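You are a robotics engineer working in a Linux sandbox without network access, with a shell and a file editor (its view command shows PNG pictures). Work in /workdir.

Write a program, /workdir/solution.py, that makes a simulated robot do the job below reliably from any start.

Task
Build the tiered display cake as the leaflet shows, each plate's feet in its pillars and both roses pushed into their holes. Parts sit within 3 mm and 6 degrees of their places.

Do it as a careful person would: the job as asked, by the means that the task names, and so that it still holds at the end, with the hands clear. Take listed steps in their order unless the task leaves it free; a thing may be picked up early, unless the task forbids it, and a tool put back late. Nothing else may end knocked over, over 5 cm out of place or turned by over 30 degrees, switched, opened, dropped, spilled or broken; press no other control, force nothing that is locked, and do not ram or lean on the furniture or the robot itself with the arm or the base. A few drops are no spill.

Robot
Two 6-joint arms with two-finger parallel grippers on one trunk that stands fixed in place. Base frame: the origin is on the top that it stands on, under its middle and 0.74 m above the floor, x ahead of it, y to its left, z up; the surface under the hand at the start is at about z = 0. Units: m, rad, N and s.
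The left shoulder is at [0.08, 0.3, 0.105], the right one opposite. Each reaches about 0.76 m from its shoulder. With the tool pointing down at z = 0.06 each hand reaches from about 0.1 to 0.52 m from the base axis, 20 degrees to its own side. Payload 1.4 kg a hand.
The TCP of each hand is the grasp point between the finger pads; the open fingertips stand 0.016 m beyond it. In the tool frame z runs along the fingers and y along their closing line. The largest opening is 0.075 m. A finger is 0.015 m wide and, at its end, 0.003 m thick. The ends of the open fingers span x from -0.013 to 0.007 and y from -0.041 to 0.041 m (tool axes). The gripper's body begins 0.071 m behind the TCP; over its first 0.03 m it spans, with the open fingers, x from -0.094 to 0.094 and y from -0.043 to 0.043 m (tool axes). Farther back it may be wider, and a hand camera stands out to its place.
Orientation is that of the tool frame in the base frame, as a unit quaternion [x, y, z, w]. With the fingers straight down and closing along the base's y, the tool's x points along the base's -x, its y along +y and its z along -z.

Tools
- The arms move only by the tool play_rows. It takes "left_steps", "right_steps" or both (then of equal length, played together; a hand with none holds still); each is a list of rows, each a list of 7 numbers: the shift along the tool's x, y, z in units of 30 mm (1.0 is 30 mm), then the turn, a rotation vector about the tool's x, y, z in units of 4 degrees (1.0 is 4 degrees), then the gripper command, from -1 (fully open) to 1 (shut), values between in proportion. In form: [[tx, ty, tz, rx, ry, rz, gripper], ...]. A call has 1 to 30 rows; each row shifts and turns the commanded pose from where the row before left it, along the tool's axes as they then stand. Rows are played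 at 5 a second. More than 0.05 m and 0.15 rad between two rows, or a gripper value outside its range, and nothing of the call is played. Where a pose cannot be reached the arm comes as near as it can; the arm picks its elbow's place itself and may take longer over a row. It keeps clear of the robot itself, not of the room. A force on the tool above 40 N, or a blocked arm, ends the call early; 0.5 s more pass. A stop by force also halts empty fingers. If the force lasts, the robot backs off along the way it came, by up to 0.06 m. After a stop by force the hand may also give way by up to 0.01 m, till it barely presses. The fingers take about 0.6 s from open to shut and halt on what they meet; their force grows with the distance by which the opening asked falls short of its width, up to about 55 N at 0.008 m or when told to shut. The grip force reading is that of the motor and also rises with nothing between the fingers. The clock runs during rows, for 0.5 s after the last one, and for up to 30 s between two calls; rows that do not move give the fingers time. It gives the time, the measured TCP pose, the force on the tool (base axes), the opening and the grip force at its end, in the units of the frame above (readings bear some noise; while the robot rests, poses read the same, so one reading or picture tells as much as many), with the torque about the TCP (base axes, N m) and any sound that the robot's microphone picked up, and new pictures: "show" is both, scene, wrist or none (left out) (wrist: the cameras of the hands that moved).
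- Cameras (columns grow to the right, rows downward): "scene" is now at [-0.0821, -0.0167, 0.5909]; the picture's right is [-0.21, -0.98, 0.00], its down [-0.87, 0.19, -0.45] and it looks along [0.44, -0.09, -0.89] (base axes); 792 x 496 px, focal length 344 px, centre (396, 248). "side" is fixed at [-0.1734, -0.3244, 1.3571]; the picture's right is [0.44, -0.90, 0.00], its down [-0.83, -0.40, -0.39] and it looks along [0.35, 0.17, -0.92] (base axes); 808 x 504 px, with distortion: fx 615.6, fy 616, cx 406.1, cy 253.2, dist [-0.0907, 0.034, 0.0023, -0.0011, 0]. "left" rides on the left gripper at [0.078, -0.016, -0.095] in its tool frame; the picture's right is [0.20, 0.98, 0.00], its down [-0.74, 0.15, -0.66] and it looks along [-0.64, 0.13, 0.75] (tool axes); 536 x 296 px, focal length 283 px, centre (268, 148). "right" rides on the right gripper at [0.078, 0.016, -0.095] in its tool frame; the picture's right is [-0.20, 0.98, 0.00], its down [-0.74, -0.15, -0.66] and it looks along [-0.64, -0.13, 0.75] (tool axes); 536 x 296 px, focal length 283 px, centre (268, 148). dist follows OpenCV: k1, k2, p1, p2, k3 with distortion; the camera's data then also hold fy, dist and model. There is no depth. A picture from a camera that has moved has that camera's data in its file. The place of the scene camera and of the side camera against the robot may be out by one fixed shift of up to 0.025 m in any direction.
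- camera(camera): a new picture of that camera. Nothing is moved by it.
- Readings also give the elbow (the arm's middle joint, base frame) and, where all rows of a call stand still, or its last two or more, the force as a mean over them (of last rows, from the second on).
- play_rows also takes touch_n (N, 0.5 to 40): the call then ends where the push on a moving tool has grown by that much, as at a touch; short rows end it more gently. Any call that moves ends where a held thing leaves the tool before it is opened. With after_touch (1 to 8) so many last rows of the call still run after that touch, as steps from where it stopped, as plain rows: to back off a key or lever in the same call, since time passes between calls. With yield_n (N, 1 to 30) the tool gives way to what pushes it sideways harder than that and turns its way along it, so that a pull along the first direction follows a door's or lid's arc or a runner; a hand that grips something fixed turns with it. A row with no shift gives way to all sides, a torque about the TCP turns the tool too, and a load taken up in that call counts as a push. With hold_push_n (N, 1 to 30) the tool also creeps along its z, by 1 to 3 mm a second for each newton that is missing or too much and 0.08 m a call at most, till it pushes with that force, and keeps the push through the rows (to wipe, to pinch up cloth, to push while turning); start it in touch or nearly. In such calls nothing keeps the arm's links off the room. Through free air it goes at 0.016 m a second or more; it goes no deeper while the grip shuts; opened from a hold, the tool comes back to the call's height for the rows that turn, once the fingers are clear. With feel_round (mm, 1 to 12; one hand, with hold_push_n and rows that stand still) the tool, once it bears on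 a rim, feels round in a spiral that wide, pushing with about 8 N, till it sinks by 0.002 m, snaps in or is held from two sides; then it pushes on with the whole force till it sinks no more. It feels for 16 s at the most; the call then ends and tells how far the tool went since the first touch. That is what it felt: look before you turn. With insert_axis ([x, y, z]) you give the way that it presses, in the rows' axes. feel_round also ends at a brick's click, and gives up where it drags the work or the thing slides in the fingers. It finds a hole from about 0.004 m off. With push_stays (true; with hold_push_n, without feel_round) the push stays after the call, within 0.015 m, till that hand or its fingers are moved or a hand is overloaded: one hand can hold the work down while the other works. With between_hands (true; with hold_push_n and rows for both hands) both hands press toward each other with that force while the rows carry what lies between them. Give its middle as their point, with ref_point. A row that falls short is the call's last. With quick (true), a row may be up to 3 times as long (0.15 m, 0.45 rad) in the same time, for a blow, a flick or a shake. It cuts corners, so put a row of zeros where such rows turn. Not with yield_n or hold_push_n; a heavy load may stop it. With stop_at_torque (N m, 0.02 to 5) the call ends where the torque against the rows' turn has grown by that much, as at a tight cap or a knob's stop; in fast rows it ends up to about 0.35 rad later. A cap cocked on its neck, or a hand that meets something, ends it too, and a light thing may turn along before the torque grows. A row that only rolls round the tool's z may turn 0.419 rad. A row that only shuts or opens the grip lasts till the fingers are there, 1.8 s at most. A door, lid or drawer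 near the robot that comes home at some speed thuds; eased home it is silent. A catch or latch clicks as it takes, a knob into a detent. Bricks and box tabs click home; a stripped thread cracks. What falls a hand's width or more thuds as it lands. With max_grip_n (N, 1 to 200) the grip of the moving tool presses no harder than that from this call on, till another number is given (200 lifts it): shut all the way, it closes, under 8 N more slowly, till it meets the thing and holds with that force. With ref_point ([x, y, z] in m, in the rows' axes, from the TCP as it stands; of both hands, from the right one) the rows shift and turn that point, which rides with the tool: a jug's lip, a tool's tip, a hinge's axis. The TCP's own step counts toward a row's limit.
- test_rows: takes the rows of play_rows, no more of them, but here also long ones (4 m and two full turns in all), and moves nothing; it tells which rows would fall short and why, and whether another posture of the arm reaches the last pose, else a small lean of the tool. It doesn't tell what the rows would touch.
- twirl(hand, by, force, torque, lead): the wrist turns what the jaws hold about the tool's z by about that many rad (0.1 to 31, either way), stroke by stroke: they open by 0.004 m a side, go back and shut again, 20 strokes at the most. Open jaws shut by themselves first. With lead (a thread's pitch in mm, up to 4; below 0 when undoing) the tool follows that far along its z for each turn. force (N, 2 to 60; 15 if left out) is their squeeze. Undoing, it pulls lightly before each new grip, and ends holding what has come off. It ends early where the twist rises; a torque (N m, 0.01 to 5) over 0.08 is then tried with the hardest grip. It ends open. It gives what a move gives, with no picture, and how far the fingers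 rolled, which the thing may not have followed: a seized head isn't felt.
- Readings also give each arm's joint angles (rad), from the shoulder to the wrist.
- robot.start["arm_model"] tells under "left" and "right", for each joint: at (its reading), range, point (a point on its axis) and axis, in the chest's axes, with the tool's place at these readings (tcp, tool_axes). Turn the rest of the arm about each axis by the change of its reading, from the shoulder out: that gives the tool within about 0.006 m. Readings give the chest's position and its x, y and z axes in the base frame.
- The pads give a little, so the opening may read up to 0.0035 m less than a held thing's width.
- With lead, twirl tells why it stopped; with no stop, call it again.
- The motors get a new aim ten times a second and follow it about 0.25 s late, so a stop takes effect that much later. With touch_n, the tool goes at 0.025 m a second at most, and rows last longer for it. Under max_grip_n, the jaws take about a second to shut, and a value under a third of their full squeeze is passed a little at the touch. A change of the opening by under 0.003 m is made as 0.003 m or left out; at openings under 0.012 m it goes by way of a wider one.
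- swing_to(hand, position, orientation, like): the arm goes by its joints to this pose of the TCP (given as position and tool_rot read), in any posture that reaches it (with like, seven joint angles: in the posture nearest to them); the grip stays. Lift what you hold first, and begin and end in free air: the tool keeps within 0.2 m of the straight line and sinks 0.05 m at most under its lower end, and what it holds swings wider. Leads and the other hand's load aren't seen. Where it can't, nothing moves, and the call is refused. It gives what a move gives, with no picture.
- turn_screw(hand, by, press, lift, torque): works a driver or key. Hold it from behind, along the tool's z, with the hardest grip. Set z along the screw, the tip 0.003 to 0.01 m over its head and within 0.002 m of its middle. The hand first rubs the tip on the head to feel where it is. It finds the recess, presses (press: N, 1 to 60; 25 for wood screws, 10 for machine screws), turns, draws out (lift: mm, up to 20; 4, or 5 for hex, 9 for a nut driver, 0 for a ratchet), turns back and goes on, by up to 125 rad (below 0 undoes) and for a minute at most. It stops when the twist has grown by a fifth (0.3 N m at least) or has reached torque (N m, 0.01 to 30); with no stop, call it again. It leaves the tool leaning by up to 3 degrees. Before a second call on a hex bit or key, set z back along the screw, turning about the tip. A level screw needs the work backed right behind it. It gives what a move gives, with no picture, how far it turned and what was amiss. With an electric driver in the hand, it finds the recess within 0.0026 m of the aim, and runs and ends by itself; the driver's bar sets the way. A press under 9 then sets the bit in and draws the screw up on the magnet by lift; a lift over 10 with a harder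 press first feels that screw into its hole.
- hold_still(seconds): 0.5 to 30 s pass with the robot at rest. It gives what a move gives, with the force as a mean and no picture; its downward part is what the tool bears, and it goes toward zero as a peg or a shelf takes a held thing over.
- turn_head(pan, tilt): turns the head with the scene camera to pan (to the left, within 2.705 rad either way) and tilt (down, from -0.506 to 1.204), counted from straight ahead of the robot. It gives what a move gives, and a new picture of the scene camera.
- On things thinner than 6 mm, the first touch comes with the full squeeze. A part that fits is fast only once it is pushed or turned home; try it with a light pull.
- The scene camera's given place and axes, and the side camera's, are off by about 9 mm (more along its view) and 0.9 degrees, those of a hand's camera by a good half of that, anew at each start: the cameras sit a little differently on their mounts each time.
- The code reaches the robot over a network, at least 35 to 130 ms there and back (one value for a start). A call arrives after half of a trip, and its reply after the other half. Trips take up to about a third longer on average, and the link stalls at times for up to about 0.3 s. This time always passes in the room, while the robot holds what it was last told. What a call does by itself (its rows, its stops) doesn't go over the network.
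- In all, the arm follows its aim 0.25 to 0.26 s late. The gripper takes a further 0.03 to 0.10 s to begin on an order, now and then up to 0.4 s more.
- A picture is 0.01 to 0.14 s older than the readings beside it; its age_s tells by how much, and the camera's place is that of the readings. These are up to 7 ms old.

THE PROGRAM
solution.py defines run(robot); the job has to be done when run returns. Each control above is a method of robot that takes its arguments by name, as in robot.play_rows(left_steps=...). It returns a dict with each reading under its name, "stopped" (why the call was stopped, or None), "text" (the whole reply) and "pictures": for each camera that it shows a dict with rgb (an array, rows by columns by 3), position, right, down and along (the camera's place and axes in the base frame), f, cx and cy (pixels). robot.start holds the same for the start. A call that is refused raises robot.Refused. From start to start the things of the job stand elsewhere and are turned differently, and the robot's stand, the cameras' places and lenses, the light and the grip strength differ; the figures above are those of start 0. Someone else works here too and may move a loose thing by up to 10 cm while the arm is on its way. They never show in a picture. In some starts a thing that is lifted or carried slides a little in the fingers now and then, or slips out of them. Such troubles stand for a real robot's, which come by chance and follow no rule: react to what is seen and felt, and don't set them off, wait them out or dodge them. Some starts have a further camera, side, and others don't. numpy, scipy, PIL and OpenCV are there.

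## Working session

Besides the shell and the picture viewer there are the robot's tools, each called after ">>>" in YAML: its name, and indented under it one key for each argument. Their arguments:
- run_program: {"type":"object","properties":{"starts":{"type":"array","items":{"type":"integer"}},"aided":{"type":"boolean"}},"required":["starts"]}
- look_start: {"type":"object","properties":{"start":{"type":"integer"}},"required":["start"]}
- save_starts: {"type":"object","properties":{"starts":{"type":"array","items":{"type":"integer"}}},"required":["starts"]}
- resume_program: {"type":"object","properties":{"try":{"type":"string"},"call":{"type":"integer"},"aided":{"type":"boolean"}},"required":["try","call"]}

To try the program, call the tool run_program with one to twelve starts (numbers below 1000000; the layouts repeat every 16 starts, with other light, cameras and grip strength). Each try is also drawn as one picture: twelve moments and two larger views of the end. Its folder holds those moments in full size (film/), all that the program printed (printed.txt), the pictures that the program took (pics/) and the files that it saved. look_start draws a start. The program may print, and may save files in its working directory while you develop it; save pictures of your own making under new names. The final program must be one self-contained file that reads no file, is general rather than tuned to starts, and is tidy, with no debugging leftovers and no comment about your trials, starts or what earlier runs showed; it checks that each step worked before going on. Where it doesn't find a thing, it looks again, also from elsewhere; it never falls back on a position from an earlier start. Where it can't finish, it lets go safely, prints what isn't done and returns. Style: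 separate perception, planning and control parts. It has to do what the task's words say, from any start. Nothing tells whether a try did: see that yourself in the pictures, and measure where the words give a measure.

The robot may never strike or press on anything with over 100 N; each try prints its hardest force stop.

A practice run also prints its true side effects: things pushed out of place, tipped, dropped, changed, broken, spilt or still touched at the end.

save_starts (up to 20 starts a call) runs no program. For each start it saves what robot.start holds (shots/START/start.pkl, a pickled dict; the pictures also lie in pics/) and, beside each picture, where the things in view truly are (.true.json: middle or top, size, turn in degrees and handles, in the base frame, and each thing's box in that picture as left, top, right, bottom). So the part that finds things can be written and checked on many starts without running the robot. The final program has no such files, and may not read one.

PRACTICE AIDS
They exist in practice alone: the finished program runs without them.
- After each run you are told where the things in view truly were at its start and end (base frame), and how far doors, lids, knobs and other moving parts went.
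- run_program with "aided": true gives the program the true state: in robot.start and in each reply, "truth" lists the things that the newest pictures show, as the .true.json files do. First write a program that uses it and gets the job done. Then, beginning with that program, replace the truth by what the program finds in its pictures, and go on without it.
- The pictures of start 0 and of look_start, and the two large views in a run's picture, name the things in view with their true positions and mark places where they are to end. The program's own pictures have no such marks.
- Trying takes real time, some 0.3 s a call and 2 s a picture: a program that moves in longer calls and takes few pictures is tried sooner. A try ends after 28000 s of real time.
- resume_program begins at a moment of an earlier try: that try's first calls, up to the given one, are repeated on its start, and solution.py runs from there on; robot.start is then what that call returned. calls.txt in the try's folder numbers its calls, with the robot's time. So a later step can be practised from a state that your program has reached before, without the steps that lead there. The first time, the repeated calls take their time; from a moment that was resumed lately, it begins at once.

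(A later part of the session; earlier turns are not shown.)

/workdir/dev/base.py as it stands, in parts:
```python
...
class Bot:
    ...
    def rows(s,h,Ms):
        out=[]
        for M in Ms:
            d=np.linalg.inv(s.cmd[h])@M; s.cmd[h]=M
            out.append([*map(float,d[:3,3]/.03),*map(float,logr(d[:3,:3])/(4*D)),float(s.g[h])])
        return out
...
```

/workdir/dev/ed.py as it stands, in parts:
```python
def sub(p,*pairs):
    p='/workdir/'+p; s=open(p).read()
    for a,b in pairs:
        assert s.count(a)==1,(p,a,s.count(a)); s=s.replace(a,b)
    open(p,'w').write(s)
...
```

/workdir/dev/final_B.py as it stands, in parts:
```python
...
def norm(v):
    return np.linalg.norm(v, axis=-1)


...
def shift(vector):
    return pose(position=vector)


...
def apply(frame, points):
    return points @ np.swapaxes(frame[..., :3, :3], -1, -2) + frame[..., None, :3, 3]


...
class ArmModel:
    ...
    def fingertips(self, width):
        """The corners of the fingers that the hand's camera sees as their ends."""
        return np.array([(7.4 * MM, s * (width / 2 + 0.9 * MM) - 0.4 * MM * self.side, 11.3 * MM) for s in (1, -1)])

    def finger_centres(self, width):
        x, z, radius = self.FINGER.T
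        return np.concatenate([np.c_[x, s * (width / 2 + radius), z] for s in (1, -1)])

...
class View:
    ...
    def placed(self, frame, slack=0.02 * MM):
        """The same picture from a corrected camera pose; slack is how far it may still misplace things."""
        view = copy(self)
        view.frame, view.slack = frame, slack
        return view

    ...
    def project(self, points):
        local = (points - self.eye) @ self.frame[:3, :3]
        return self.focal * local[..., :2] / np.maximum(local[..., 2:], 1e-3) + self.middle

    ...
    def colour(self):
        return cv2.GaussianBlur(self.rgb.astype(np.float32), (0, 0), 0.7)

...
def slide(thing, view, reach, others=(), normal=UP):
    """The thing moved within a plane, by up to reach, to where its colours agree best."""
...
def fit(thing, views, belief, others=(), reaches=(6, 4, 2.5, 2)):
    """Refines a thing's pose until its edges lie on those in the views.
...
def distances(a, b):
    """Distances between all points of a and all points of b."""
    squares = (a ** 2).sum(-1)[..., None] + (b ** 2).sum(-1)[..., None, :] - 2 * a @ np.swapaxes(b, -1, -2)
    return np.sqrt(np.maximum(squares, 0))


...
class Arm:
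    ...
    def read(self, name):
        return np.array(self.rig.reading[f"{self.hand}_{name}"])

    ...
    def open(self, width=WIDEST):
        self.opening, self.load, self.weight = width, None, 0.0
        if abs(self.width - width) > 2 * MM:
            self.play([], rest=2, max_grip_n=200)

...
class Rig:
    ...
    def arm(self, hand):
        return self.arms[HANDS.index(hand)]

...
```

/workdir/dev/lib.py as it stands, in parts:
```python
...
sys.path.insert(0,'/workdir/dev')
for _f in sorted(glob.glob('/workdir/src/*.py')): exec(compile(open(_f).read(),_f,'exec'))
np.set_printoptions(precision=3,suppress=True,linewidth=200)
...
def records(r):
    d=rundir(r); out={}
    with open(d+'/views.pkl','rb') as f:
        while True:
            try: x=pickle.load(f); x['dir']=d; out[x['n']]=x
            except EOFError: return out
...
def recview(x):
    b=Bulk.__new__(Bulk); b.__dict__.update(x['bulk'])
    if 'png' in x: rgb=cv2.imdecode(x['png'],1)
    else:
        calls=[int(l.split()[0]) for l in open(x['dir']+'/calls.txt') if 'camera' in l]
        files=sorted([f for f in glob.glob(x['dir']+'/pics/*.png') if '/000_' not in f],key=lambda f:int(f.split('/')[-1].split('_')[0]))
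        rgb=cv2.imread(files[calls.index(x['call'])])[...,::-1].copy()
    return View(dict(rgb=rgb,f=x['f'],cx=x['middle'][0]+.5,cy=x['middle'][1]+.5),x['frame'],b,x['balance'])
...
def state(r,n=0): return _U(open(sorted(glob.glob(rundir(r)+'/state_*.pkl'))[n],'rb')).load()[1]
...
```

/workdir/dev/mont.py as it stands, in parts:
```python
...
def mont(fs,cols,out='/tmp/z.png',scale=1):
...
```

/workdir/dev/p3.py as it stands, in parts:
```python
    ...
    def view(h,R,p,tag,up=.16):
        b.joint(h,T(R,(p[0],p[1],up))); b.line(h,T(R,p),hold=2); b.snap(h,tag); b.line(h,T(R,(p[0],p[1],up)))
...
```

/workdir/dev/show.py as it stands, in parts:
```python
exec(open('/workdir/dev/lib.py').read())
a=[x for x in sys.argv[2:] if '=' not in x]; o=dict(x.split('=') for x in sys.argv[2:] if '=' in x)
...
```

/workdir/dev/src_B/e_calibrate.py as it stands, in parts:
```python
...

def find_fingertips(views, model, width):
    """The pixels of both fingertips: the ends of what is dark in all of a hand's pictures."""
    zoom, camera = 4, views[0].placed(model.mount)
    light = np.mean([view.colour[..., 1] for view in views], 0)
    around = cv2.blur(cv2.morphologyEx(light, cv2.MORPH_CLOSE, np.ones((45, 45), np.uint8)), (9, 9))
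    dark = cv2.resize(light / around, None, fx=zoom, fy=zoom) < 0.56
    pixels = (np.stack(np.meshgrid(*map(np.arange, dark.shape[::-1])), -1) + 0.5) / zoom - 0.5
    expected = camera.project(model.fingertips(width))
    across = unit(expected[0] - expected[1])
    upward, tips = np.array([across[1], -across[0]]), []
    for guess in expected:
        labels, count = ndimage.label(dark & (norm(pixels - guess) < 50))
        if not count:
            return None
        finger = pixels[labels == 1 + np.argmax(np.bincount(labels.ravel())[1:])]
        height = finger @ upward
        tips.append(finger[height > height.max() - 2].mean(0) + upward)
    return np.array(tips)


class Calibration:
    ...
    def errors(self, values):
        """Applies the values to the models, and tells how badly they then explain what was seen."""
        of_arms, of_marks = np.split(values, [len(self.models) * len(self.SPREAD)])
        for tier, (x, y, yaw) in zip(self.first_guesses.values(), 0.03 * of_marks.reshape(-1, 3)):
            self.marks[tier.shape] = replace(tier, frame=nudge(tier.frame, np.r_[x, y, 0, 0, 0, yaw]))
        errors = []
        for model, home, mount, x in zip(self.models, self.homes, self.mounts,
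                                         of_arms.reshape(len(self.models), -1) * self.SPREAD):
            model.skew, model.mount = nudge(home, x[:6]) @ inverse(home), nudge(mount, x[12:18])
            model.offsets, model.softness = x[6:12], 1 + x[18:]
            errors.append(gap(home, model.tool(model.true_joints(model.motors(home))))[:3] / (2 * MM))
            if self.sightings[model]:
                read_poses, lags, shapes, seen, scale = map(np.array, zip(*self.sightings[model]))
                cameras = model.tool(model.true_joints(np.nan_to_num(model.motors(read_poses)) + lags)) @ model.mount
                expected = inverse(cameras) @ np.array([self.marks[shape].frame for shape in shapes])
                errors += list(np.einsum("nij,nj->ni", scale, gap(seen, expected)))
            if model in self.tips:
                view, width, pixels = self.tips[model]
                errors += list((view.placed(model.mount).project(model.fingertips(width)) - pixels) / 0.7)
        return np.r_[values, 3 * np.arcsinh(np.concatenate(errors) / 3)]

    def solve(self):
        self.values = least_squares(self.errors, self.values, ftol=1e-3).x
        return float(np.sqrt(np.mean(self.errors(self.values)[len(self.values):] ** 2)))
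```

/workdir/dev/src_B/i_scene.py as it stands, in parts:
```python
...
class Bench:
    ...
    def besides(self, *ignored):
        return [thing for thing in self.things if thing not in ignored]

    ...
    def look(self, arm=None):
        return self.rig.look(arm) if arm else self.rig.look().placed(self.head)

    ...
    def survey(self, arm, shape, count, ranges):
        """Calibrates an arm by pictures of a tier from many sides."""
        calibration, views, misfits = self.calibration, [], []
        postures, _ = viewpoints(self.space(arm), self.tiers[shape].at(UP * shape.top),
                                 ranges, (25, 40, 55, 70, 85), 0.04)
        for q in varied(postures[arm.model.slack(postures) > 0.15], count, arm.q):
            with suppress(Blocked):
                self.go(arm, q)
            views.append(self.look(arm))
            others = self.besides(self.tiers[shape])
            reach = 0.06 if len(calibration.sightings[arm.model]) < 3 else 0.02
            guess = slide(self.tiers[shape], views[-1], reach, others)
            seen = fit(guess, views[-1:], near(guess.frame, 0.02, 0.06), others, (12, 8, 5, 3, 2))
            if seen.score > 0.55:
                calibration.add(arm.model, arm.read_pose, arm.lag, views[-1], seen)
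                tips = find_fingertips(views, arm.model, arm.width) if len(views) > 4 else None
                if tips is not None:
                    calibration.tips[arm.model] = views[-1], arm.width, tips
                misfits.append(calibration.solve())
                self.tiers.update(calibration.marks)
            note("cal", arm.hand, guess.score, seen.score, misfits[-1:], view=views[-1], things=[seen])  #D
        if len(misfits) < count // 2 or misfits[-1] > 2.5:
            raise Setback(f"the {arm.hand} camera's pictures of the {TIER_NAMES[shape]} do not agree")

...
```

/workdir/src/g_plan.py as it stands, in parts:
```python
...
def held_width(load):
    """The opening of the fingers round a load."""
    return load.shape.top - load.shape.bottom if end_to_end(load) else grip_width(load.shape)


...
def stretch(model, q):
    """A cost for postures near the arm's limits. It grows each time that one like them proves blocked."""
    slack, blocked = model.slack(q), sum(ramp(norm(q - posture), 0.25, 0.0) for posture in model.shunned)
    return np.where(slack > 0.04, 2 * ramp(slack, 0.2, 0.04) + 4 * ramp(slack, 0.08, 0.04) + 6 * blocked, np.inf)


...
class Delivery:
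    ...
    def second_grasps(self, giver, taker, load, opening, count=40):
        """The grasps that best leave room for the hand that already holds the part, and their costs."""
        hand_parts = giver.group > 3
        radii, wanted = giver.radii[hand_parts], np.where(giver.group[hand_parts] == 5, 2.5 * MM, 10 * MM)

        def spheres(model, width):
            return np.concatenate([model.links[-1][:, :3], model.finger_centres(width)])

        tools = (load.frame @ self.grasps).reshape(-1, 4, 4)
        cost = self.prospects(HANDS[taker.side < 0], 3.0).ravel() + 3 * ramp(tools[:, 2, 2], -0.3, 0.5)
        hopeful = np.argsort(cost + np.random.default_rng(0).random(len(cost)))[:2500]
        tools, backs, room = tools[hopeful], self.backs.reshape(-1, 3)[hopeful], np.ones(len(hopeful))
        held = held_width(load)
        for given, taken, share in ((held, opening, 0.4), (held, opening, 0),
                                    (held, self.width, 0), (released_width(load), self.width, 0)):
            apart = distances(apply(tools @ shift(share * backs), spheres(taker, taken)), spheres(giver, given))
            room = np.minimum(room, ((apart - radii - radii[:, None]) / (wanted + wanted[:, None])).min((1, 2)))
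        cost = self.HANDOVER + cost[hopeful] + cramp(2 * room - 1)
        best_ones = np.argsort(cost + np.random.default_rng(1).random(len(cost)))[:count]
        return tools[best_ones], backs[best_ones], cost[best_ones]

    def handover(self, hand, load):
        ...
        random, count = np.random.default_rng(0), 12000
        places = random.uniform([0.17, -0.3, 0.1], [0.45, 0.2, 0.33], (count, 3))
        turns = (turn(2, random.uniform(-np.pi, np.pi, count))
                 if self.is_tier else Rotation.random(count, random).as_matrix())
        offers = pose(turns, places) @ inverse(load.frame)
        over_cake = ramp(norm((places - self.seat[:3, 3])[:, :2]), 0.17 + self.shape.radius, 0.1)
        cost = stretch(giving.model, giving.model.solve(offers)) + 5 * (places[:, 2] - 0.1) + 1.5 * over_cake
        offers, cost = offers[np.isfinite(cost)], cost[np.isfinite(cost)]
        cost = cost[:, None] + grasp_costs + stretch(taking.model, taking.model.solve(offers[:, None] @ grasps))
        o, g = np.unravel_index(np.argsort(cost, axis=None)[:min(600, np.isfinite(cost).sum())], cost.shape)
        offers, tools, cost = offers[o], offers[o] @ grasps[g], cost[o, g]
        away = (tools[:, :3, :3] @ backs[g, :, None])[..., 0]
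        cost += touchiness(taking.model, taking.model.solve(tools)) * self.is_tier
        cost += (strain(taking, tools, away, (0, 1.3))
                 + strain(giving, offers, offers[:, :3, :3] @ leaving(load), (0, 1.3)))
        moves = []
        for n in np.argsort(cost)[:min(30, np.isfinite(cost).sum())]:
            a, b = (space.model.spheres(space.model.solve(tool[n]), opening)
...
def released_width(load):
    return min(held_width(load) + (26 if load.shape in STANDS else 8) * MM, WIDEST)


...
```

>>> run_program:
  starts: [74,75,76,77,78,79,80,81,82,83,84,85]

```text
start 74: the program did not end by itself; ended at 620 s after 303 calls; force stops 0; side effects: none; picture: runs/047_start74/film.png
truly, at the start (base frame, m): middle cake tier middle [0.29, -0.3, 0.063], turned -90.0 degrees; top cake tier middle [0.455, -0.305, 0.06], turned -90.0 degrees; tall pillar middle [0.103, 0.061, 0.032], turned -42.0 degrees; short pillar middle [0.154, 0.433, 0.009], turned 15.0 degrees; tall pillar middle [0.408, 0.108, 0.011], turned -92.0 degrees; short pillar middle [0.203, 0.266, 0.009], turned 4.0 degrees; tall pillar middle [0.247, 0.08, 0.011], turned 126.0 degrees; short pillar middle [0.231, 0.144, 0.009], turned -39.0 degrees; tall pillar middle [0.398, 0.38, 0.032], turned -130.0 degrees; short pillar middle [0.316, 0.41, 0.009], turned -170.0 degrees; pink sugar rose middle [0.42, 0.166, 0.019], turned 85.0 degrees; red sugar rose middle [0.175, 0.161, 0.019], turned 126.0 degrees; leaflet middle [0.561, 0.204, 0.133], turned -89.0 degrees; bottom cake tier middle [0.31, -0.05, 0.032], turned -90.0 degrees
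truly, at the end (base frame, m): middle cake tier middle [0.29, -0.3, 0.063], turned -90.0 degrees; top cake tier middle [0.455, -0.305, 0.06], turned -90.0 degrees; tall pillar middle [0.347, -0.087, 0.083], turned -38.0 degrees; short pillar middle [0.154, 0.433, 0.009], turned 15.0 degrees; tall pillar middle [0.347, -0.013, 0.083], turned -78.0 degrees; short pillar middle [0.203, 0.266, 0.009], turned 4.0 degrees; tall pillar middle [0.273, -0.013, 0.083], turned -89.0 degrees; short pillar middle [0.231, 0.144, 0.009], turned -39.0 degrees; tall pillar middle [0.273, -0.087, 0.083], turned 119.0 degrees; short pillar middle [0.316, 0.41, 0.009], turned -170.0 degrees; pink sugar rose middle [0.31, -0.05, 0.07], turned 44.0 degrees; red sugar rose middle [0.175, 0.161, 0.019], turned 126.0 degrees; bottom cake tier middle [0.31, -0.05, 0.032], turned -90.0 degrees; leaflet middle [0.561, 0.204, 0.133], turned -89.0 degrees

start 75: the program ran to its end; ended at 1284 s after 615 calls; force stops 0; side effects: none; picture: runs/047_start75/film.png
truly, at the start (base frame, m): middle cake tier middle [0.29, -0.3, 0.063], turned -90.0 degrees; top cake tier middle [0.455, -0.305, 0.06], turned -90.0 degrees; tall pillar middle [0.424, 0.193, 0.032], turned 142.0 degrees; short pillar middle [0.479, 0.415, 0.009], turned -136.0 degrees; tall pillar middle [0.396, 0.136, 0.032], turned 122.0 degrees; short pillar middle [0.164, 0.08, 0.009], turned -171.0 degrees; tall pillar middle [0.189, 0.405, 0.032], turned -1.0 degrees; short pillar middle [0.363, 0.448, 0.009], turned 176.0 degrees; tall pillar middle [0.234, 0.269, 0.032], turned 133.0 degrees; short pillar middle [0.39, 0.265, 0.009], turned 119.0 degrees; pink sugar rose middle [0.419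, 0.328, 0.019], turned -34.0 degrees; red sugar rose middle [0.134, 0.002, 0.019], turned -139.0 degrees; leaflet middle [0.582, 0.143, 0.133], turned -82.0 degrees; bottom cake tier middle [0.31, -0.05, 0.032], turned -90.0 degrees
truly, at the end (base frame, m): middle cake tier middle [0.31, -0.049, 0.135], turned -90.0 degrees; top cake tier middle [0.311, -0.05, 0.22], turned -90.0 degrees; tall pillar middle [0.347, -0.013, 0.083], turned 28.0 degrees; short pillar middle [0.332, -0.027, 0.176], turned -11.0 degrees; tall pillar middle [0.273, -0.086, 0.083], turned 105.0 degrees; short pillar middle [0.288, -0.071, 0.176], turned 146.0 degrees; tall pillar middle [0.346, -0.087, 0.083], turned 169.0 degrees; short pillar middle [0.332, -0.071, 0.176], turned 4.0 degrees; tall pillar middle [0.273, -0.013, 0.083], turned -7.0 degrees; short pillar middle [0.288, -0.027, 0.176], turned 63.0 degrees; pink sugar rose middle [0.31, -0.049, 0.07], turned 101.0 degrees; red sugar rose middle [0.31, -0.05, 0.25], turned -123.0 degrees; bottom cake tier middle [0.31, -0.05, 0.032], turned -90.0 degrees; leaflet middle [0.582, 0.143, 0.133], turned -82.0 degrees

start 76: the program ran to its end; ended at 1443 s after 722 calls; force stops 0; side effects: none; picture: runs/047_start76/film.png
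truly, at the start (base frame, m): middle cake tier middle [0.29, -0.4, 0.063], turned -90.0 degrees; top cake tier middle [0.455, -0.405, 0.06], turned -90.0 degrees; tall pillar middle [0.177, 0.099, 0.032], turned 41.0 degrees; short pillar middle [0.413, 0.035, 0.009], turned 2.0 degrees; tall pillar middle [0.433, 0.097, 0.032], turned 116.0 degrees; short pillar middle [0.399, 0.332, 0.009], turned 68.0 degrees; tall pillar middle [0.108, 0.193, 0.032], turned 130.0 degrees; short pillar middle [0.177, 0.289, 0.009], turned -144.0 degrees; tall pillar middle [0.425, 0.224, 0.032], turned -166.0 degrees; short pillar middle [0.248, 0.34, 0.009], turned -46.0 degrees; pink sugar rose middle [0.207, 0.074, 0.019], turned -172.0 degrees; red sugar rose middle [0.412, 0.169, 0.019], turned -172.0 degrees; bottom cake tier middle [0.31, -0.15, 0.032], turned -90.0 degrees; leaflet middle [0.594, 0.126, 0.133], turned -90.0 degrees
truly, at the end (base frame, m): middle cake tier middle [0.311, -0.149, 0.135], turned -90.0 degrees; top cake tier middle [0.311, -0.149, 0.22], turned -90.0 degrees; tall pillar middle [0.347, -0.113, 0.083], turned 101.0 degrees; short pillar middle [0.288, -0.126, 0.176], turned 51.0 degrees; tall pillar middle [0.273, -0.186, 0.083], turned -164.0 degrees; short pillar middle [0.332, -0.171, 0.176], turned -21.0 degrees; tall pillar middle [0.347, -0.186, 0.083], turned 60.0 degrees; short pillar middle [0.332, -0.127, 0.176], turned -30.0 degrees; tall pillar middle [0.273, -0.113, 0.083], turned 123.0 degrees; short pillar middle [0.288, -0.171, 0.176], turned 92.0 degrees; pink sugar rose middle [0.31, -0.15, 0.07], turned -57.0 degrees; red sugar rose middle [0.31, -0.149, 0.25], turned -142.0 degrees; bottom cake tier middle [0.31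, -0.15, 0.032], turned -90.0 degrees; leaflet middle [0.594, 0.126, 0.133], turned -90.0 degrees
short pillar: it is no longer where it was

start 77: the program ran to its end; ended at 1225 s after 645 calls; force stops 0; side effects: none; picture: runs/047_start77/film.png
truly, at the start (base frame, m): middle cake tier middle [0.29, -0.4, 0.063], turned -90.0 degrees; top cake tier middle [0.455, -0.405, 0.06], turned -90.0 degrees; tall pillar middle [0.292, 0.308, 0.032], turned -88.0 degrees; short pillar middle [0.294, -0.025, 0.013], turned -137.0 degrees; tall pillar middle [0.405, 0.099, 0.032], turned -67.0 degrees; short pillar middle [0.178, 0.062, 0.009], turned 165.0 degrees; tall pillar middle [0.123, 0.162, 0.032], turned 77.0 degrees; short pillar middle [0.123, 0.094, 0.009], turned 19.0 degrees; tall pillar middle [0.116, -0.093, 0.032], turned -153.0 degrees; short pillar middle [0.153, -0.024, 0.009], turned 154.0 degrees; pink sugar rose middle [0.398, 0.187, 0.016], turned -116.0 degrees; red sugar rose middle [0.407, 0.335, 0.019], turned 42.0 degrees; bottom cake tier middle [0.31, -0.15, 0.032], turned -90.0 degrees; leaflet middle [0.568, 0.028, 0.133], turned -85.0 degrees
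truly, at the end (base frame, m): middle cake tier middle [0.31, -0.151, 0.135], turned -90.0 degrees; top cake tier middle [0.309, -0.151, 0.22], turned -91.0 degrees; tall pillar middle [0.273, -0.186, 0.083], turned 137.0 degrees; short pillar middle [0.288, -0.129, 0.176], turned -123.0 degrees; tall pillar middle [0.273, -0.113, 0.083], turned -149.0 degrees; short pillar middle [0.287, -0.172, 0.176], turned -20.0 degrees; tall pillar middle [0.347, -0.113, 0.083], turned 67.0 degrees; short pillar middle [0.332, -0.129, 0.176], turned -21.0 degrees; tall pillar middle [0.347, -0.187, 0.083], turned 147.0 degrees; short pillar middle [0.331, -0.173, 0.176], turned 108.0 degrees; pink sugar rose middle [0.31, -0.151, 0.07], turned 25.0 degrees; red sugar rose middle [0.309, -0.151, 0.25], turned -14.0 degrees; bottom cake tier middle [0.31, -0.15, 0.032], turned -90.0 degrees

start 78: the program ran to its end; ended at 1356 s after 689 calls; force stops 0; side effects: none; picture: runs/047_start78/film.png
truly, at the start (base frame, m): middle cake tier middle [0.29, -0.45, 0.063], turned -90.0 degrees; top cake tier middle [0.455, -0.455, 0.06], turned -90.0 degrees; tall pillar middle [0.406, 0.132, 0.032], turned 111.0 degrees; short pillar middle [0.392, 0.0, 0.009], turned 6.0 degrees; tall pillar middle [0.358, 0.305, 0.032], turned -71.0 degrees; short pillar middle [0.214, 0.304, 0.009], turned -42.0 degrees; tall pillar middle [0.422, 0.212, 0.032], turned 127.0 degrees; short pillar middle [0.084, -0.061, 0.009], turned -113.0 degrees; tall pillar middle [0.44, 0.05, 0.032], turned -46.0 degrees; short pillar middle [0.486, -0.156, 0.009], turned -104.0 degrees; pink sugar rose middle [0.197, 0.212, 0.019], turned -26.0 degrees; red sugar rose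 middle [0.482, -0.23, 0.019], turned 84.0 degrees; bottom cake tier middle [0.31, -0.2, 0.032], turned -90.0 degrees; leaflet middle [0.581, 0.108, 0.133], turned -86.0 degrees
truly, at the end (base frame, m): middle cake tier middle [0.309, -0.2, 0.135], turned -90.0 degrees; top cake tier middle [0.31, -0.2, 0.22], turned -90.0 degrees; tall pillar middle [0.273, -0.164, 0.083], turned 91.0 degrees; short pillar middle [0.287, -0.178, 0.176], turned -23.0 degrees; tall pillar middle [0.347, -0.237, 0.083], turned -131.0 degrees; short pillar middle [0.331, -0.178, 0.176], turned -10.0 degrees; tall pillar middle [0.347, -0.163, 0.083], turned 37.0 degrees; short pillar middle [0.331, -0.222, 0.176], turned -141.0 degrees; tall pillar middle [0.273, -0.237, 0.083], turned -56.0 degrees; short pillar middle [0.287, -0.222, 0.176], turned -150.0 degrees; pink sugar rose middle [0.31, -0.2, 0.07], turned -16.0 degrees; red sugar rose middle [0.31, -0.2, 0.25], turned 31.0 degrees; bottom cake tier middle [0.31, -0.2, 0.032], turned -90.0 degrees; leaflet middle [0.581, 0.108, 0.133], turned -86.0 degrees
pink rose: it is no longer where it was

start 79: the program ran to its end; ended at 1349 s after 642 calls; force stops 0; side effects: none; picture: runs/047_start79/film.png
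truly, at the start (base frame, m): middle cake tier middle [0.29, -0.4, 0.063], turned -90.0 degrees; top cake tier middle [0.455, -0.405, 0.06], turned -90.0 degrees; tall pillar middle [0.205, 0.119, 0.011], turned 102.0 degrees; short pillar middle [0.38, 0.308, 0.009], turned -92.0 degrees; tall pillar middle [0.414, 0.123, 0.011], turned -85.0 degrees; short pillar middle [0.116, 0.059, 0.009], turned -57.0 degrees; tall pillar middle [0.424, 0.101, 0.032], turned 42.0 degrees; short pillar middle [0.391, 0.041, 0.009], turned 108.0 degrees; tall pillar middle [0.123, 0.142, 0.032], turned -78.0 degrees; short pillar middle [0.383, 0.2, 0.009], turned -46.0 degrees; pink sugar rose middle [0.416, 0.187, 0.013], turned 114.0 degrees; red sugar rose middle [0.41, 0.262, 0.019], turned -169.0 degrees; bottom cake tier middle [0.31, -0.15, 0.032], turned -90.0 degrees; leaflet middle [0.577, 0.167, 0.133], turned -83.0 degrees
truly, at the end (base frame, m): middle cake tier middle [0.309, -0.15, 0.135], turned -90.0 degrees; top cake tier middle [0.31, -0.15, 0.22], turned -90.0 degrees; tall pillar middle [0.346, -0.113, 0.083], turned -118.0 degrees; short pillar middle [0.331, -0.128, 0.176], turned -30.0 degrees; tall pillar middle [0.273, -0.113, 0.083], turned -157.0 degrees; short pillar middle [0.331, -0.172, 0.176], turned 61.0 degrees; tall pillar middle [0.273, -0.187, 0.083], turned 52.0 degrees; short pillar middle [0.287, -0.172, 0.176], turned 48.0 degrees; tall pillar middle [0.346, -0.186, 0.083], turned -69.0 degrees; short pillar middle [0.287, -0.129, 0.176], turned 157.0 degrees; pink sugar rose middle [0.31, -0.15, 0.07], turned -143.0 degrees; red sugar rose middle [0.31, -0.15, 0.25], turned 161.0 degrees; bottom cake tier middle [0.31, -0.15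, 0.032], turned -90.0 degrees; leaflet middle [0.577, 0.167, 0.133], turned -83.0 degrees

start 80: the program ran to its end; ended at 1278 s after 634 calls; force stops 0; side effects: none; picture: runs/047_start80/film.png
truly, at the start (base frame, m): middle cake tier middle [0.29, -0.4, 0.063], turned -90.0 degrees; top cake tier middle [0.455, -0.405, 0.06], turned -90.0 degrees; tall pillar middle [0.188, 0.064, 0.032], turned -111.0 degrees; short pillar middle [0.136, -0.097, 0.009], turned 26.0 degrees; tall pillar middle [0.113, 0.194, 0.032], turned 49.0 degrees; short pillar middle [0.217, 0.174, 0.009], turned 101.0 degrees; tall pillar middle [0.445, 0.234, 0.032], turned -107.0 degrees; short pillar middle [0.495, -0.13, 0.009], turned -177.0 degrees; tall pillar middle [0.214, 0.11, 0.032], turned 165.0 degrees; short pillar middle [0.412, 0.027, 0.009], turned 133.0 degrees; pink sugar rose middle [0.467, -0.037, 0.019], turned 66.0 degrees; red sugar rose middle [0.439, 0.167, 0.019], turned 26.0 degrees; bottom cake tier middle [0.31, -0.15, 0.032], turned -90.0 degrees; leaflet middle [0.606, 0.101, 0.133], turned -89.0 degrees
truly, at the end (base frame, m): middle cake tier middle [0.31, -0.149, 0.135], turned -90.0 degrees; top cake tier middle [0.31, -0.15, 0.22], turned -90.0 degrees; tall pillar middle [0.347, -0.113, 0.083], turned -51.0 degrees; short pillar middle [0.333, -0.171, 0.176], turned 169.0 degrees; tall pillar middle [0.347, -0.187, 0.083], turned -24.0 degrees; short pillar middle [0.288, -0.127, 0.176], turned -20.0 degrees; tall pillar middle [0.273, -0.187, 0.083], turned 149.0 degrees; short pillar middle [0.289, -0.171, 0.176], turned 95.0 degrees; tall pillar middle [0.273, -0.113, 0.083], turned 64.0 degrees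; short pillar middle [0.333, -0.127, 0.176], turned -9.0 degrees; pink sugar rose middle [0.31, -0.151, 0.07], turned 178.0 degrees; red sugar rose middle [0.309, -0.15, 0.25], turned 25.0 degrees; bottom cake tier middle [0.31, -0.15, 0.032], turned -90.0 degrees

start 81: the program ran to its end; ended at 1295 s after 645 calls; force stops 0; side effects: none; picture: runs/047_start81/film.png
truly, at the start (base frame, m): middle cake tier middle [0.29, -0.4, 0.063], turned -90.0 degrees; top cake tier middle [0.455, -0.405, 0.06], turned -90.0 degrees; tall pillar middle [0.156, -0.013, 0.032], turned -5.0 degrees; short pillar middle [0.309, 0.344, 0.009], turned 115.0 degrees; tall pillar middle [0.095, 0.071, 0.032], turned -99.0 degrees; short pillar middle [0.424, 0.037, 0.009], turned -128.0 degrees; tall pillar middle [0.198, 0.373, 0.032], turned -22.0 degrees; short pillar middle [0.489, -0.197, 0.009], turned -112.0 degrees; tall pillar middle [0.311, -0.006, 0.032], turned -81.0 degrees; short pillar middle [0.426, 0.209, 0.009], turned -115.0 degrees; pink sugar rose middle [0.175, 0.071, 0.019], turned -126.0 degrees; red sugar rose middle [0.427, 0.104, 0.019], turned -140.0 degrees; bottom cake tier middle [0.31, -0.15, 0.032], turned -90.0 degrees; leaflet middle [0.607, 0.116, 0.133], turned -89.0 degrees
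truly, at the end (base frame, m): middle cake tier middle [0.309, -0.149, 0.135], turned -90.0 degrees; top cake tier middle [0.31, -0.149, 0.22], turned -90.0 degrees; tall pillar middle [0.273, -0.186, 0.083], turned 35.0 degrees; short pillar middle [0.332, -0.17, 0.176], turned -32.0 degrees; tall pillar middle [0.346, -0.186, 0.083], turned -163.0 degrees; short pillar middle [0.288, -0.126, 0.176], turned 90.0 degrees; tall pillar middle [0.347, -0.113, 0.083], turned 158.0 degrees; short pillar middle [0.332, -0.126, 0.176], turned -48.0 degrees; tall pillar middle [0.273, -0.113, 0.083], turned 169.0 degrees; short pillar middle [0.288, -0.17, 0.176], turned 114.0 degrees; pink sugar rose middle [0.31, -0.15, 0.07], turned -48.0 degrees; red sugar rose middle [0.31, -0.149, 0.25], turned -108.0 degrees; bottom cake tier middle [0.31, -0.15, 0.032], turned -90.0 degrees
short pillar: it is no longer where it was

start 82: the program ran to its end; ended at 1957 s after 918 calls; force stops 0; side effects: none; picture: runs/047_start82/film.png
truly, at the start (base frame, m): middle cake tier middle [0.29, -0.4, 0.063], turned -90.0 degrees; top cake tier middle [0.455, -0.405, 0.06], turned -90.0 degrees; tall pillar middle [0.427, 0.274, 0.032], turned 166.0 degrees; short pillar middle [0.373, 0.348, 0.009], turned 136.0 degrees; tall pillar middle [0.205, 0.271, 0.032], turned -3.0 degrees; short pillar middle [0.216, 0.025, 0.009], turned 177.0 degrees; tall pillar middle [0.16, 0.255, 0.032], turned -165.0 degrees; short pillar middle [0.415, 0.007, 0.009], turned 106.0 degrees; tall pillar middle [0.134, 0.32, 0.032], turned 35.0 degrees; short pillar middle [0.162, 0.054, 0.009], turned -145.0 degrees; pink sugar rose middle [0.491, -0.228, 0.019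], turned 61.0 degrees; red sugar rose middle [0.136, -0.089, 0.019], turned 153.0 degrees; bottom cake tier middle [0.31, -0.15, 0.032], turned -90.0 degrees; leaflet middle [0.604, 0.053, 0.133], turned -90.0 degrees
truly, at the end (base frame, m): middle cake tier middle [0.31, -0.149, 0.135], turned -90.0 degrees; top cake tier middle [0.311, -0.15, 0.22], turned -90.0 degrees; tall pillar middle [0.347, -0.186, 0.083], turned 83.0 degrees; short pillar middle [0.332, -0.171, 0.176], turned -33.0 degrees; tall pillar middle [0.347, -0.113, 0.083], turned -4.0 degrees; short pillar middle [0.288, -0.127, 0.176], turned 101.0 degrees; tall pillar middle [0.273, -0.186, 0.083], turned -165.0 degrees; short pillar middle [0.332, -0.127, 0.176], turned 0.0 degrees; tall pillar middle [0.273, -0.113, 0.083], turned 13.0 degrees; short pillar middle [0.288, -0.171, 0.176], turned 147.0 degrees; pink sugar rose middle [0.31, -0.15, 0.07], turned 150.0 degrees; red sugar rose middle [0.311, -0.15, 0.25], turned 168.0 degrees; bottom cake tier middle [0.31, -0.15, 0.032], turned -90.0 degrees
tall pillar: the left hand cannot get to it
red rose: it is no longer where it was
red rose: the pictures do not show how it lies in the hand
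red rose: there is no way to its seat
red rose: there is no way to put it down
red rose: the pictures do not show how it lies in the hand

start 83: the program ran to its end; ended at 1530 s after 791 calls; force stops 0; side effects: none; picture: runs/047_start83/film.png
truly, at the start (base frame, m): middle cake tier middle [0.29, -0.45, 0.063], turned -90.0 degrees; top cake tier middle [0.455, -0.455, 0.06], turned -90.0 degrees; tall pillar middle [0.125, -0.009, 0.032], turned -15.0 degrees; short pillar middle [0.358, 0.223, 0.009], turned -100.0 degrees; tall pillar middle [0.15, 0.091, 0.032], turned -163.0 degrees; short pillar middle [0.431, 0.229, 0.009], turned 91.0 degrees; tall pillar middle [0.237, 0.028, 0.032], turned 28.0 degrees; short pillar middle [0.395, 0.09, 0.009], turned 31.0 degrees; tall pillar middle [0.423, 0.16, 0.032], turned -102.0 degrees; short pillar middle [0.499, -0.285, 0.009], turned 81.0 degrees; pink sugar rose middle [0.435, 0.098, 0.019], turned -135.0 degrees; red sugar rose middle [0.201, 0.152, 0.019], turned 151.0 degrees; bottom cake tier middle [0.31, -0.2, 0.032], turned -90.0 degrees; leaflet middle [0.592, 0.063, 0.133], turned -86.0 degrees
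truly, at the end (base frame, m): middle cake tier middle [0.311, -0.2, 0.135], turned -90.0 degrees; top cake tier middle [0.311, -0.2, 0.22], turned -90.0 degrees; tall pillar middle [0.347, -0.237, 0.083], turned -96.0 degrees; short pillar middle [0.289, -0.177, 0.176], turned -101.0 degrees; tall pillar middle [0.274, -0.237, 0.083], turned 154.0 degrees; short pillar middle [0.334, -0.177, 0.176], turned -6.0 degrees; tall pillar middle [0.274, -0.163, 0.083], turned 118.0 degrees; short pillar middle [0.289, -0.222, 0.176], turned 27.0 degrees; tall pillar middle [0.347, -0.163, 0.083], turned 138.0 degrees; short pillar middle [0.334, -0.221, 0.176], turned 96.0 degrees; pink sugar rose middle [0.31, -0.2, 0.07], turned -45.0 degrees; red sugar rose middle [0.311, -0.2, 0.25], turned 150.0 degrees; bottom cake tier middle [0.31, -0.2, 0.032], turned -90.0 degrees
short pillar: the pictures do not show how it lies in the hand
short pillar: the pictures do not show how it lies in the hand
red rose: it does not sit in its place
red rose: it does not sit in its place

start 84: the program ran to its end; ended at 1235 s after 605 calls; force stops 0; side effects: none; picture: runs/047_start84/film.png
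truly, at the start (base frame, m): middle cake tier middle [0.29, -0.4, 0.063], turned -90.0 degrees; top cake tier middle [0.455, -0.405, 0.06], turned -90.0 degrees; tall pillar middle [0.119, -0.025, 0.032], turned -166.0 degrees; short pillar middle [0.239, 0.084, 0.009], turned -148.0 degrees; tall pillar middle [0.466, 0.129, 0.032], turned -18.0 degrees; short pillar middle [0.424, 0.188, 0.009], turned -33.0 degrees; tall pillar middle [0.425, 0.303, 0.032], turned -7.0 degrees; short pillar middle [0.12, 0.118, 0.009], turned -15.0 degrees; tall pillar middle [0.466, -0.053, 0.032], turned -178.0 degrees; short pillar middle [0.333, 0.292, 0.009], turned -150.0 degrees; pink sugar rose middle [0.248, -0.008, 0.013], turned 30.0 degrees; red sugar rose middle [0.193, 0.253, 0.019], turned -144.0 degrees; bottom cake tier middle [0.31, -0.15, 0.032], turned -90.0 degrees; leaflet middle [0.6, 0.072, 0.133], turned -90.0 degrees
truly, at the end (base frame, m): middle cake tier middle [0.311, -0.15, 0.135], turned -90.0 degrees; top cake tier middle [0.311, -0.15, 0.22], turned -90.0 degrees; tall pillar middle [0.347, -0.187, 0.083], turned -145.0 degrees; short pillar middle [0.289, -0.128, 0.176], turned 95.0 degrees; tall pillar middle [0.273, -0.113, 0.083], turned -108.0 degrees; short pillar middle [0.333, -0.128, 0.176], turned -37.0 degrees; tall pillar middle [0.347, -0.113, 0.083], turned -108.0 degrees; short pillar middle [0.333, -0.172, 0.176], turned -31.0 degrees; tall pillar middle [0.273, -0.187, 0.083], turned -88.0 degrees; short pillar middle [0.289, -0.172, 0.176], turned 21.0 degrees; pink sugar rose middle [0.31, -0.15, 0.07], turned -95.0 degrees; red sugar rose middle [0.31, -0.151, 0.25], turned 133.0 degrees; bottom cake tier middle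 [0.31, -0.15, 0.032], turned -90.0 degrees
red rose: it is no longer where it was

start 85: the program ran to its end; ended at 1287 s after 636 calls; force stops 0; side effects: none; picture: runs/047_start85/film.png
truly, at the start (base frame, m): middle cake tier middle [0.29, -0.5, 0.063], turned -90.0 degrees; top cake tier middle [0.455, -0.505, 0.06], turned -90.0 degrees; tall pillar middle [0.197, 0.114, 0.032], turned -85.0 degrees; short pillar middle [0.139, -0.032, 0.009], turned -143.0 degrees; tall pillar middle [0.127, 0.128, 0.032], turned -76.0 degrees; short pillar middle [0.422, -0.072, 0.009], turned 96.0 degrees; tall pillar middle [0.194, -0.085, 0.032], turned 91.0 degrees; short pillar middle [0.413, 0.014, 0.009], turned -5.0 degrees; tall pillar middle [0.451, 0.115, 0.032], turned 84.0 degrees; short pillar middle [0.244, -0.021, 0.009], turned 9.0 degrees; pink sugar rose middle [0.203, 0.239, 0.019], turned -154.0 degrees; red sugar rose middle [0.472, -0.411, 0.019], turned 115.0 degrees; bottom cake tier middle [0.31, -0.25, 0.032], turned -90.0 degrees; leaflet middle [0.589, 0.042, 0.133], turned -92.0 degrees
truly, at the end (base frame, m): middle cake tier middle [0.31, -0.25, 0.135], turned -90.0 degrees; top cake tier middle [0.311, -0.25, 0.22], turned -90.0 degrees; tall pillar middle [0.273, -0.213, 0.083], turned -143.0 degrees; short pillar middle [0.333, -0.272, 0.176], turned 131.0 degrees; tall pillar middle [0.347, -0.287, 0.083], turned -25.0 degrees; short pillar middle [0.333, -0.228, 0.176], turned 158.0 degrees; tall pillar middle [0.347, -0.214, 0.083], turned 81.0 degrees; short pillar middle [0.289, -0.272, 0.176], turned 50.0 degrees; tall pillar middle [0.273, -0.287, 0.083], turned 122.0 degrees; short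 pillar middle [0.289, -0.228, 0.176], turned -70.0 degrees; pink sugar rose middle [0.31, -0.251, 0.07], turned -153.0 degrees; red sugar rose middle [0.31, -0.251, 0.25], turned 155.0 degrees; bottom cake tier middle [0.31, -0.25, 0.032], turned -90.0 degrees
```

```bash
cd /workdir; ls -la --time-style=full-iso runs/047_start74 | head -20; echo; cat runs/047_start74/printed.txt; echo; tail -14 runs/047_start74/calls.txt; ls runs/047_start74/pics | tail -6; free -m; nproc; dmesg 2>/dev/null | tail -20; cat /sys/fs/cgroup/memory.max /sys/fs/cgroup/memory.events 2>/dev/null; ls -ld --time-style=full-iso runs/047*
```

```text
total 1584
drwxr-xr-x   4 agent agent    4096 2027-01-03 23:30:52.950219381 +0000 .
drwxr-xr-x 134 agent agent    4096 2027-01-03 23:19:02.110189399 +0000 ..
-rw-r--r--   1 agent agent    6242 1970-01-01 00:00:00.000000000 +0000 calls.txt
drwxr-xr-x   2 agent agent    4096 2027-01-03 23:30:52.922219380 +0000 film
-rw-r--r--   1 agent agent 1462848 1970-01-01 00:00:00.000000000 +0000 film.png
drwxr-xr-x   2 agent agent   12288 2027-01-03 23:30:31.560983915 +0000 pics
-rw-r--r--   1 agent agent       0 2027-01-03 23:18:40.571437366 +0000 printed.txt
-rw-r--r--   1 agent agent  121752 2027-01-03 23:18:40.245746993 +0000 solution.py


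290 594.7 s camera
291 594.8 s camera
292 597.6 s play_rows
293 599.0 s play_rows
294 600.4 s play_rows
295 601.6 s play_rows
296 603.8 s play_rows
297 603.8 s camera
298 603.9 s camera
299 609.5 s play_rows
300 615.0 s play_rows
301 615.1 s camera
302 619.6 s play_rows
303 619.7 s camera
337_left.json
337_left.png
340_right.json
340_right.png
342_right.json
342_right.png
               total        used        free      shared  buff/cache   available
Mem:            3984         368        3574          13         274        3616
Swap:              0           0           0
2
drwxr-xr-x 4 agent agent 4096 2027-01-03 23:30:52.950219381 +0000 runs/047_start74
drwxr-xr-x 4 agent agent 4096 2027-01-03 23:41:06.970245279 +0000 runs/047_start75
drwxr-xr-x 4 agent agent 4096 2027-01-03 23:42:22.246248454 +0000 runs/047_start76
drwxr-xr-x 4 agent agent 4096 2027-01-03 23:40:26.310243564 +0000 runs/047_start77
drwxr-xr-x 4 agent agent 4096 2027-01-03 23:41:37.262246557 +0000 runs/047_start78
drwxr-xr-x 4 agent agent 4096 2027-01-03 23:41:51.766247169 +0000 runs/047_start79
drwxr-xr-x 4 agent agent 4096 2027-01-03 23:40:34.486243909 +0000 runs/047_start80
drwxr-xr-x 4 agent agent 4096 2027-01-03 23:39:58.518242392 +0000 runs/047_start81
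drwxr-xr-x 4 agent agent 4096 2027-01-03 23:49:03.506265379 +0000 runs/047_start82
drwxr-xr-x 4 agent agent 4096 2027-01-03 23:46:23.318258622 +0000 runs/047_start83
drwxr-xr-x 4 agent agent 4096 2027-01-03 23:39:19.450240744 +0000 runs/047_start84
drwxr-xr-x 4 agent agent 4096 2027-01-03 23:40:26.266243563 +0000 runs/047_start85
```

View /workdir/runs/047_start74/film.png

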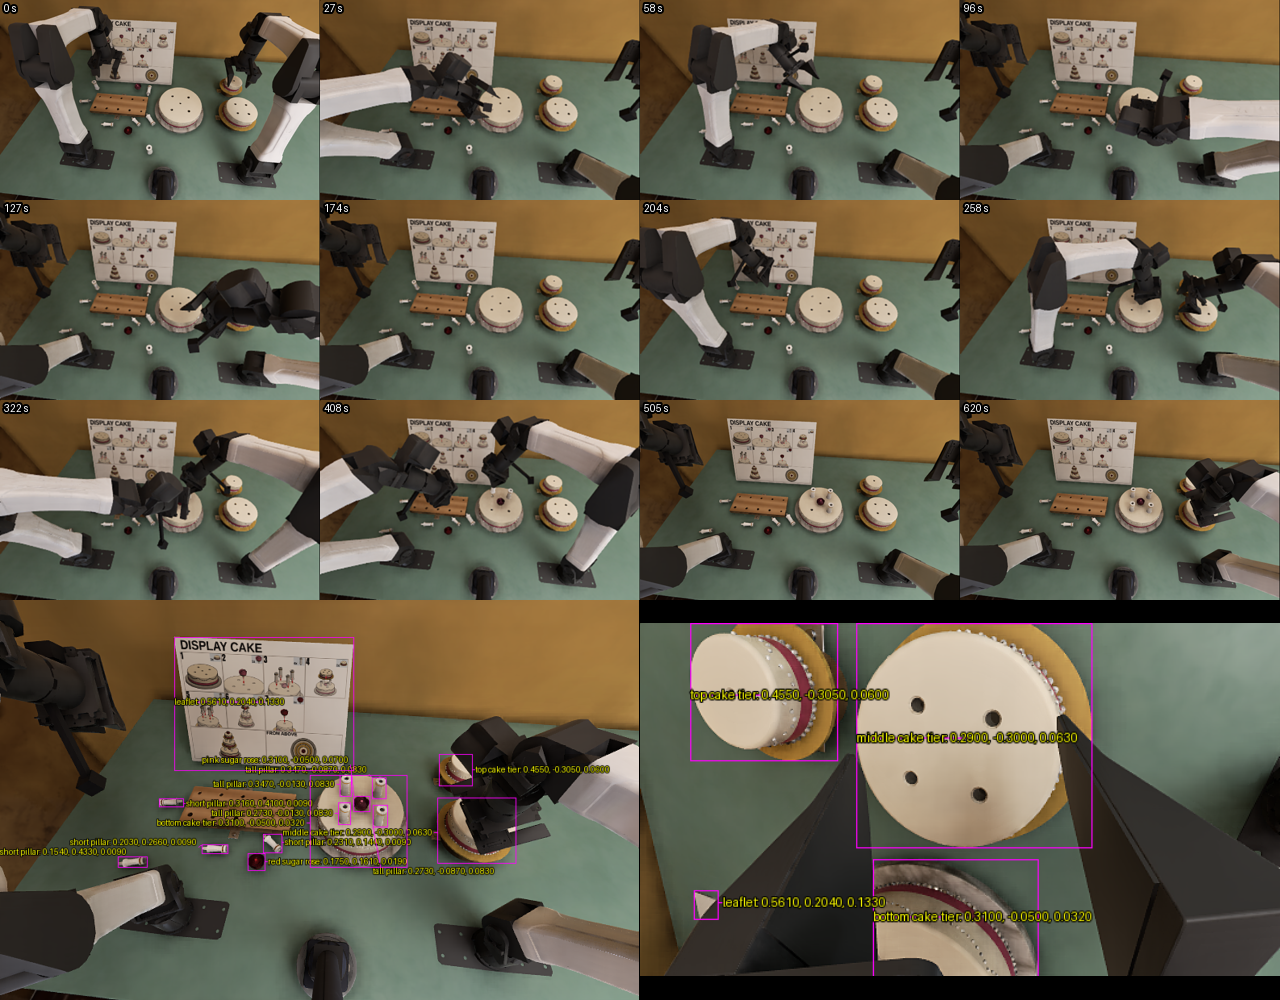

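```bash
cd /workdir && python3 - <<'E'
exec(open('/workdir/dev/ed.py').read())
sub('src/g_plan.py',('''        held = held_width(load)
        for given, taken, share in ((held, opening, 0.4), (held, opening, 0),
                                    (held, self.width, 0), (released_width(load), self.width, 0)):
            apart = distances(apply(tools @ shift(share * backs), spheres(taker, taken)), spheres(giver, given))
            room = np.minimum(room, ((apart - radii - radii[:, None]) / (wanted + wanted[:, None])).min((1, 2)))
''','''        held = held_width(load)
        for given, taken, share in ((held, opening, 0.4), (held, opening, 0),
                                    (held, self.width, 0), (released_width(load), self.width, 0)):
            giving, taking = spheres(giver, given), apply(tools @ shift(share * backs), spheres(taker, taken))
            room = np.minimum(room, [room_between(centres, giving) for centres in taking])
'''),('''            return np.concatenate([model.links[-1][:, :3], model.finger_centres(width)])

''','''            return np.concatenate([model.links[-1][:, :3], model.finger_centres(width)])

        def room_between(one, other):
            return ((distances(one, other) - radii - radii[:, None]) / (wanted + wanted[:, None])).min()

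'''),('''        cost = cost[:, None] + grasp_costs + stretch(taking.model, taking.model.solve(offers[:, None] @ grasps))
''','''        reaching = np.transpose([stretch(taking.model, taking.model.solve(offers @ grasp)) for grasp in grasps])
        cost = cost[:, None] + grasp_costs + reaching
'''))
sub('src/e_calibrate.py',('''def find_fingertips(views, model, width):
    """The pixels of both fingertips: the ends of what is dark in all of a hand's pictures."""
    zoom, camera = 4, views[0].placed(model.mount)
    light = np.mean([view.colour[..., 1] for view in views], 0)
''','''def find_fingertips(pictures, expected):
    """The pixels of both fingertips, near those expected: the ends of what is dark in all of a hand's pictures."""
    zoom, light = 4, np.mean([colour[..., 1] for colour in pictures], 0)
'''),('''    pixels = (np.stack(np.meshgrid(*map(np.arange, dark.shape[::-1])), -1) + 0.5) / zoom - 0.5
    expected = camera.project(model.fingertips(width))
''','''    rows, columns = ((np.arange(count) + 0.5) / zoom - 0.5 for count in dark.shape)
'''),('''        labels, count = ndimage.label(dark & (norm(pixels - guess) < 50))
''','''        labels, count = ndimage.label(dark & (np.hypot(columns - guess[0], rows[:, None] - guess[1]) < 50))
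'''),('''        finger = pixels[labels == 1 + np.argmax(np.bincount(labels.ravel())[1:])]
''','''        row, column = np.nonzero(labels == np.argmax(np.bincount(labels[labels > 0])))
        finger = np.c_[columns[column], rows[row]]
'''),('''                view, width, pixels = self.tips[model]
''','''                view, width, pixels = self.tips[model]
'''))
sub('src/i_scene.py',('''        calibration, views, misfits = self.calibration, [], []
''','''        calibration, pictures, misfits = self.calibration, [], []
'''),('''            views.append(self.look(arm))
            others = self.besides(self.tiers[shape])
''','''            view, others = self.look(arm), self.besides(self.tiers[shape])
            pictures.append(view.colour)
'''),('''slide(self.tiers[shape], views[-1], reach, others)
            seen = fit(guess, views[-1:], near''','''slide(self.tiers[shape], view, reach, others)
            seen = fit(guess, [view], near'''),('''arm.lag, views[-1], seen)
                tips = find_fingertips(views, arm.model, arm.width) if len(views) > 4 else None
''','''arm.lag, view, seen)
                expected = view.placed(arm.model.mount).project(arm.model.fingertips(arm.width))
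                tips = find_fingertips(pictures, expected) if len(pictures) > 4 else None
'''),('''calibration.tips[arm.model] = views[-1], arm''','''calibration.tips[arm.model] = view, arm'''),('''misfits[-1:], view=views[-1], things''','''misfits[-1:], view=view, things'''))
E
sed -i 's/find_fingertips(vs,M\[.left.\],.075)/tips=find_fingertips([v.colour for v in vs],vs[0].placed(M["left"].mount).project(M["left"].fingertips(.075))); print(tips)/' /tmp/mem.py
python3 /tmp/mem.py
cat > /tmp/old.py <<'E'
exec(open('/workdir/dev/lib.py').read().replace('/workdir/src/','/workdir/dev/src_B/'))
R=records('044_start71'); b=state('044_start71',11)
print(find_fingertips([recview(x) for x in list(R.values())[:10]],b.rig.left.model,.075))
E
python3 /tmp/old.py
```

```text
base rss 98
middle tier right 7.4534 (np.float64(4.1931), array([ 0.513, -0.23 ,  0.134])) 6.0
{'room': 52, 'strain': 52, '__init__': 37, 'second_grasps': 13, 'handover': 54, 'picking': 55, 'viewpoints': 37}
short pillar right 0.0001 (np.float64(11.9377), array([0.414, 0.093, 0.148])) 3.0
{'room': 37, 'strain': 37, '__init__': 35, 'picking': 35, 'second_grasps': 12, 'handover': 38, 'setting_down': 6, 'viewpoints': 37}
red rose left 6.2162 (np.float64(14.5188), array([0.412, 0.127, 0.157])) 1.9
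{'room': 37, 'strain': 37, '__init__': 30, 'picking': 15, 'second_grasps': 12, 'handover': 38, 'setting_down': 3, 'viewpoints': 37}
[[345.012 124.587]
 [187.525  97.324]]
{'find_parts': 59, 'find_fixture': 5, 'find_fingertips': 35}
max rss 256
[[345.012 124.587]
 [187.525  97.324]]
```

```bash
cd /workdir && python3 - <<'E'
import glob,cv2,sys
sys.path.insert(0,'/workdir/dev'); from mont import mont
F=sorted(glob.glob('runs/047_start82/pics/*.png'),key=lambda f:int(f.split('/')[-1].split('_')[0]))
print(len(F)); ims=[]
for f in F[-58:-10]:
    im=cv2.resize(cv2.imread(f)[...,::-1],(322,178),interpolation=cv2.INTER_AREA); cv2.putText(im,f.split('/')[-1][:-4],(3,14),0,.5,(255,255,0)); ims.append(im)
mont(ims,6)
E
```

```text
255
```

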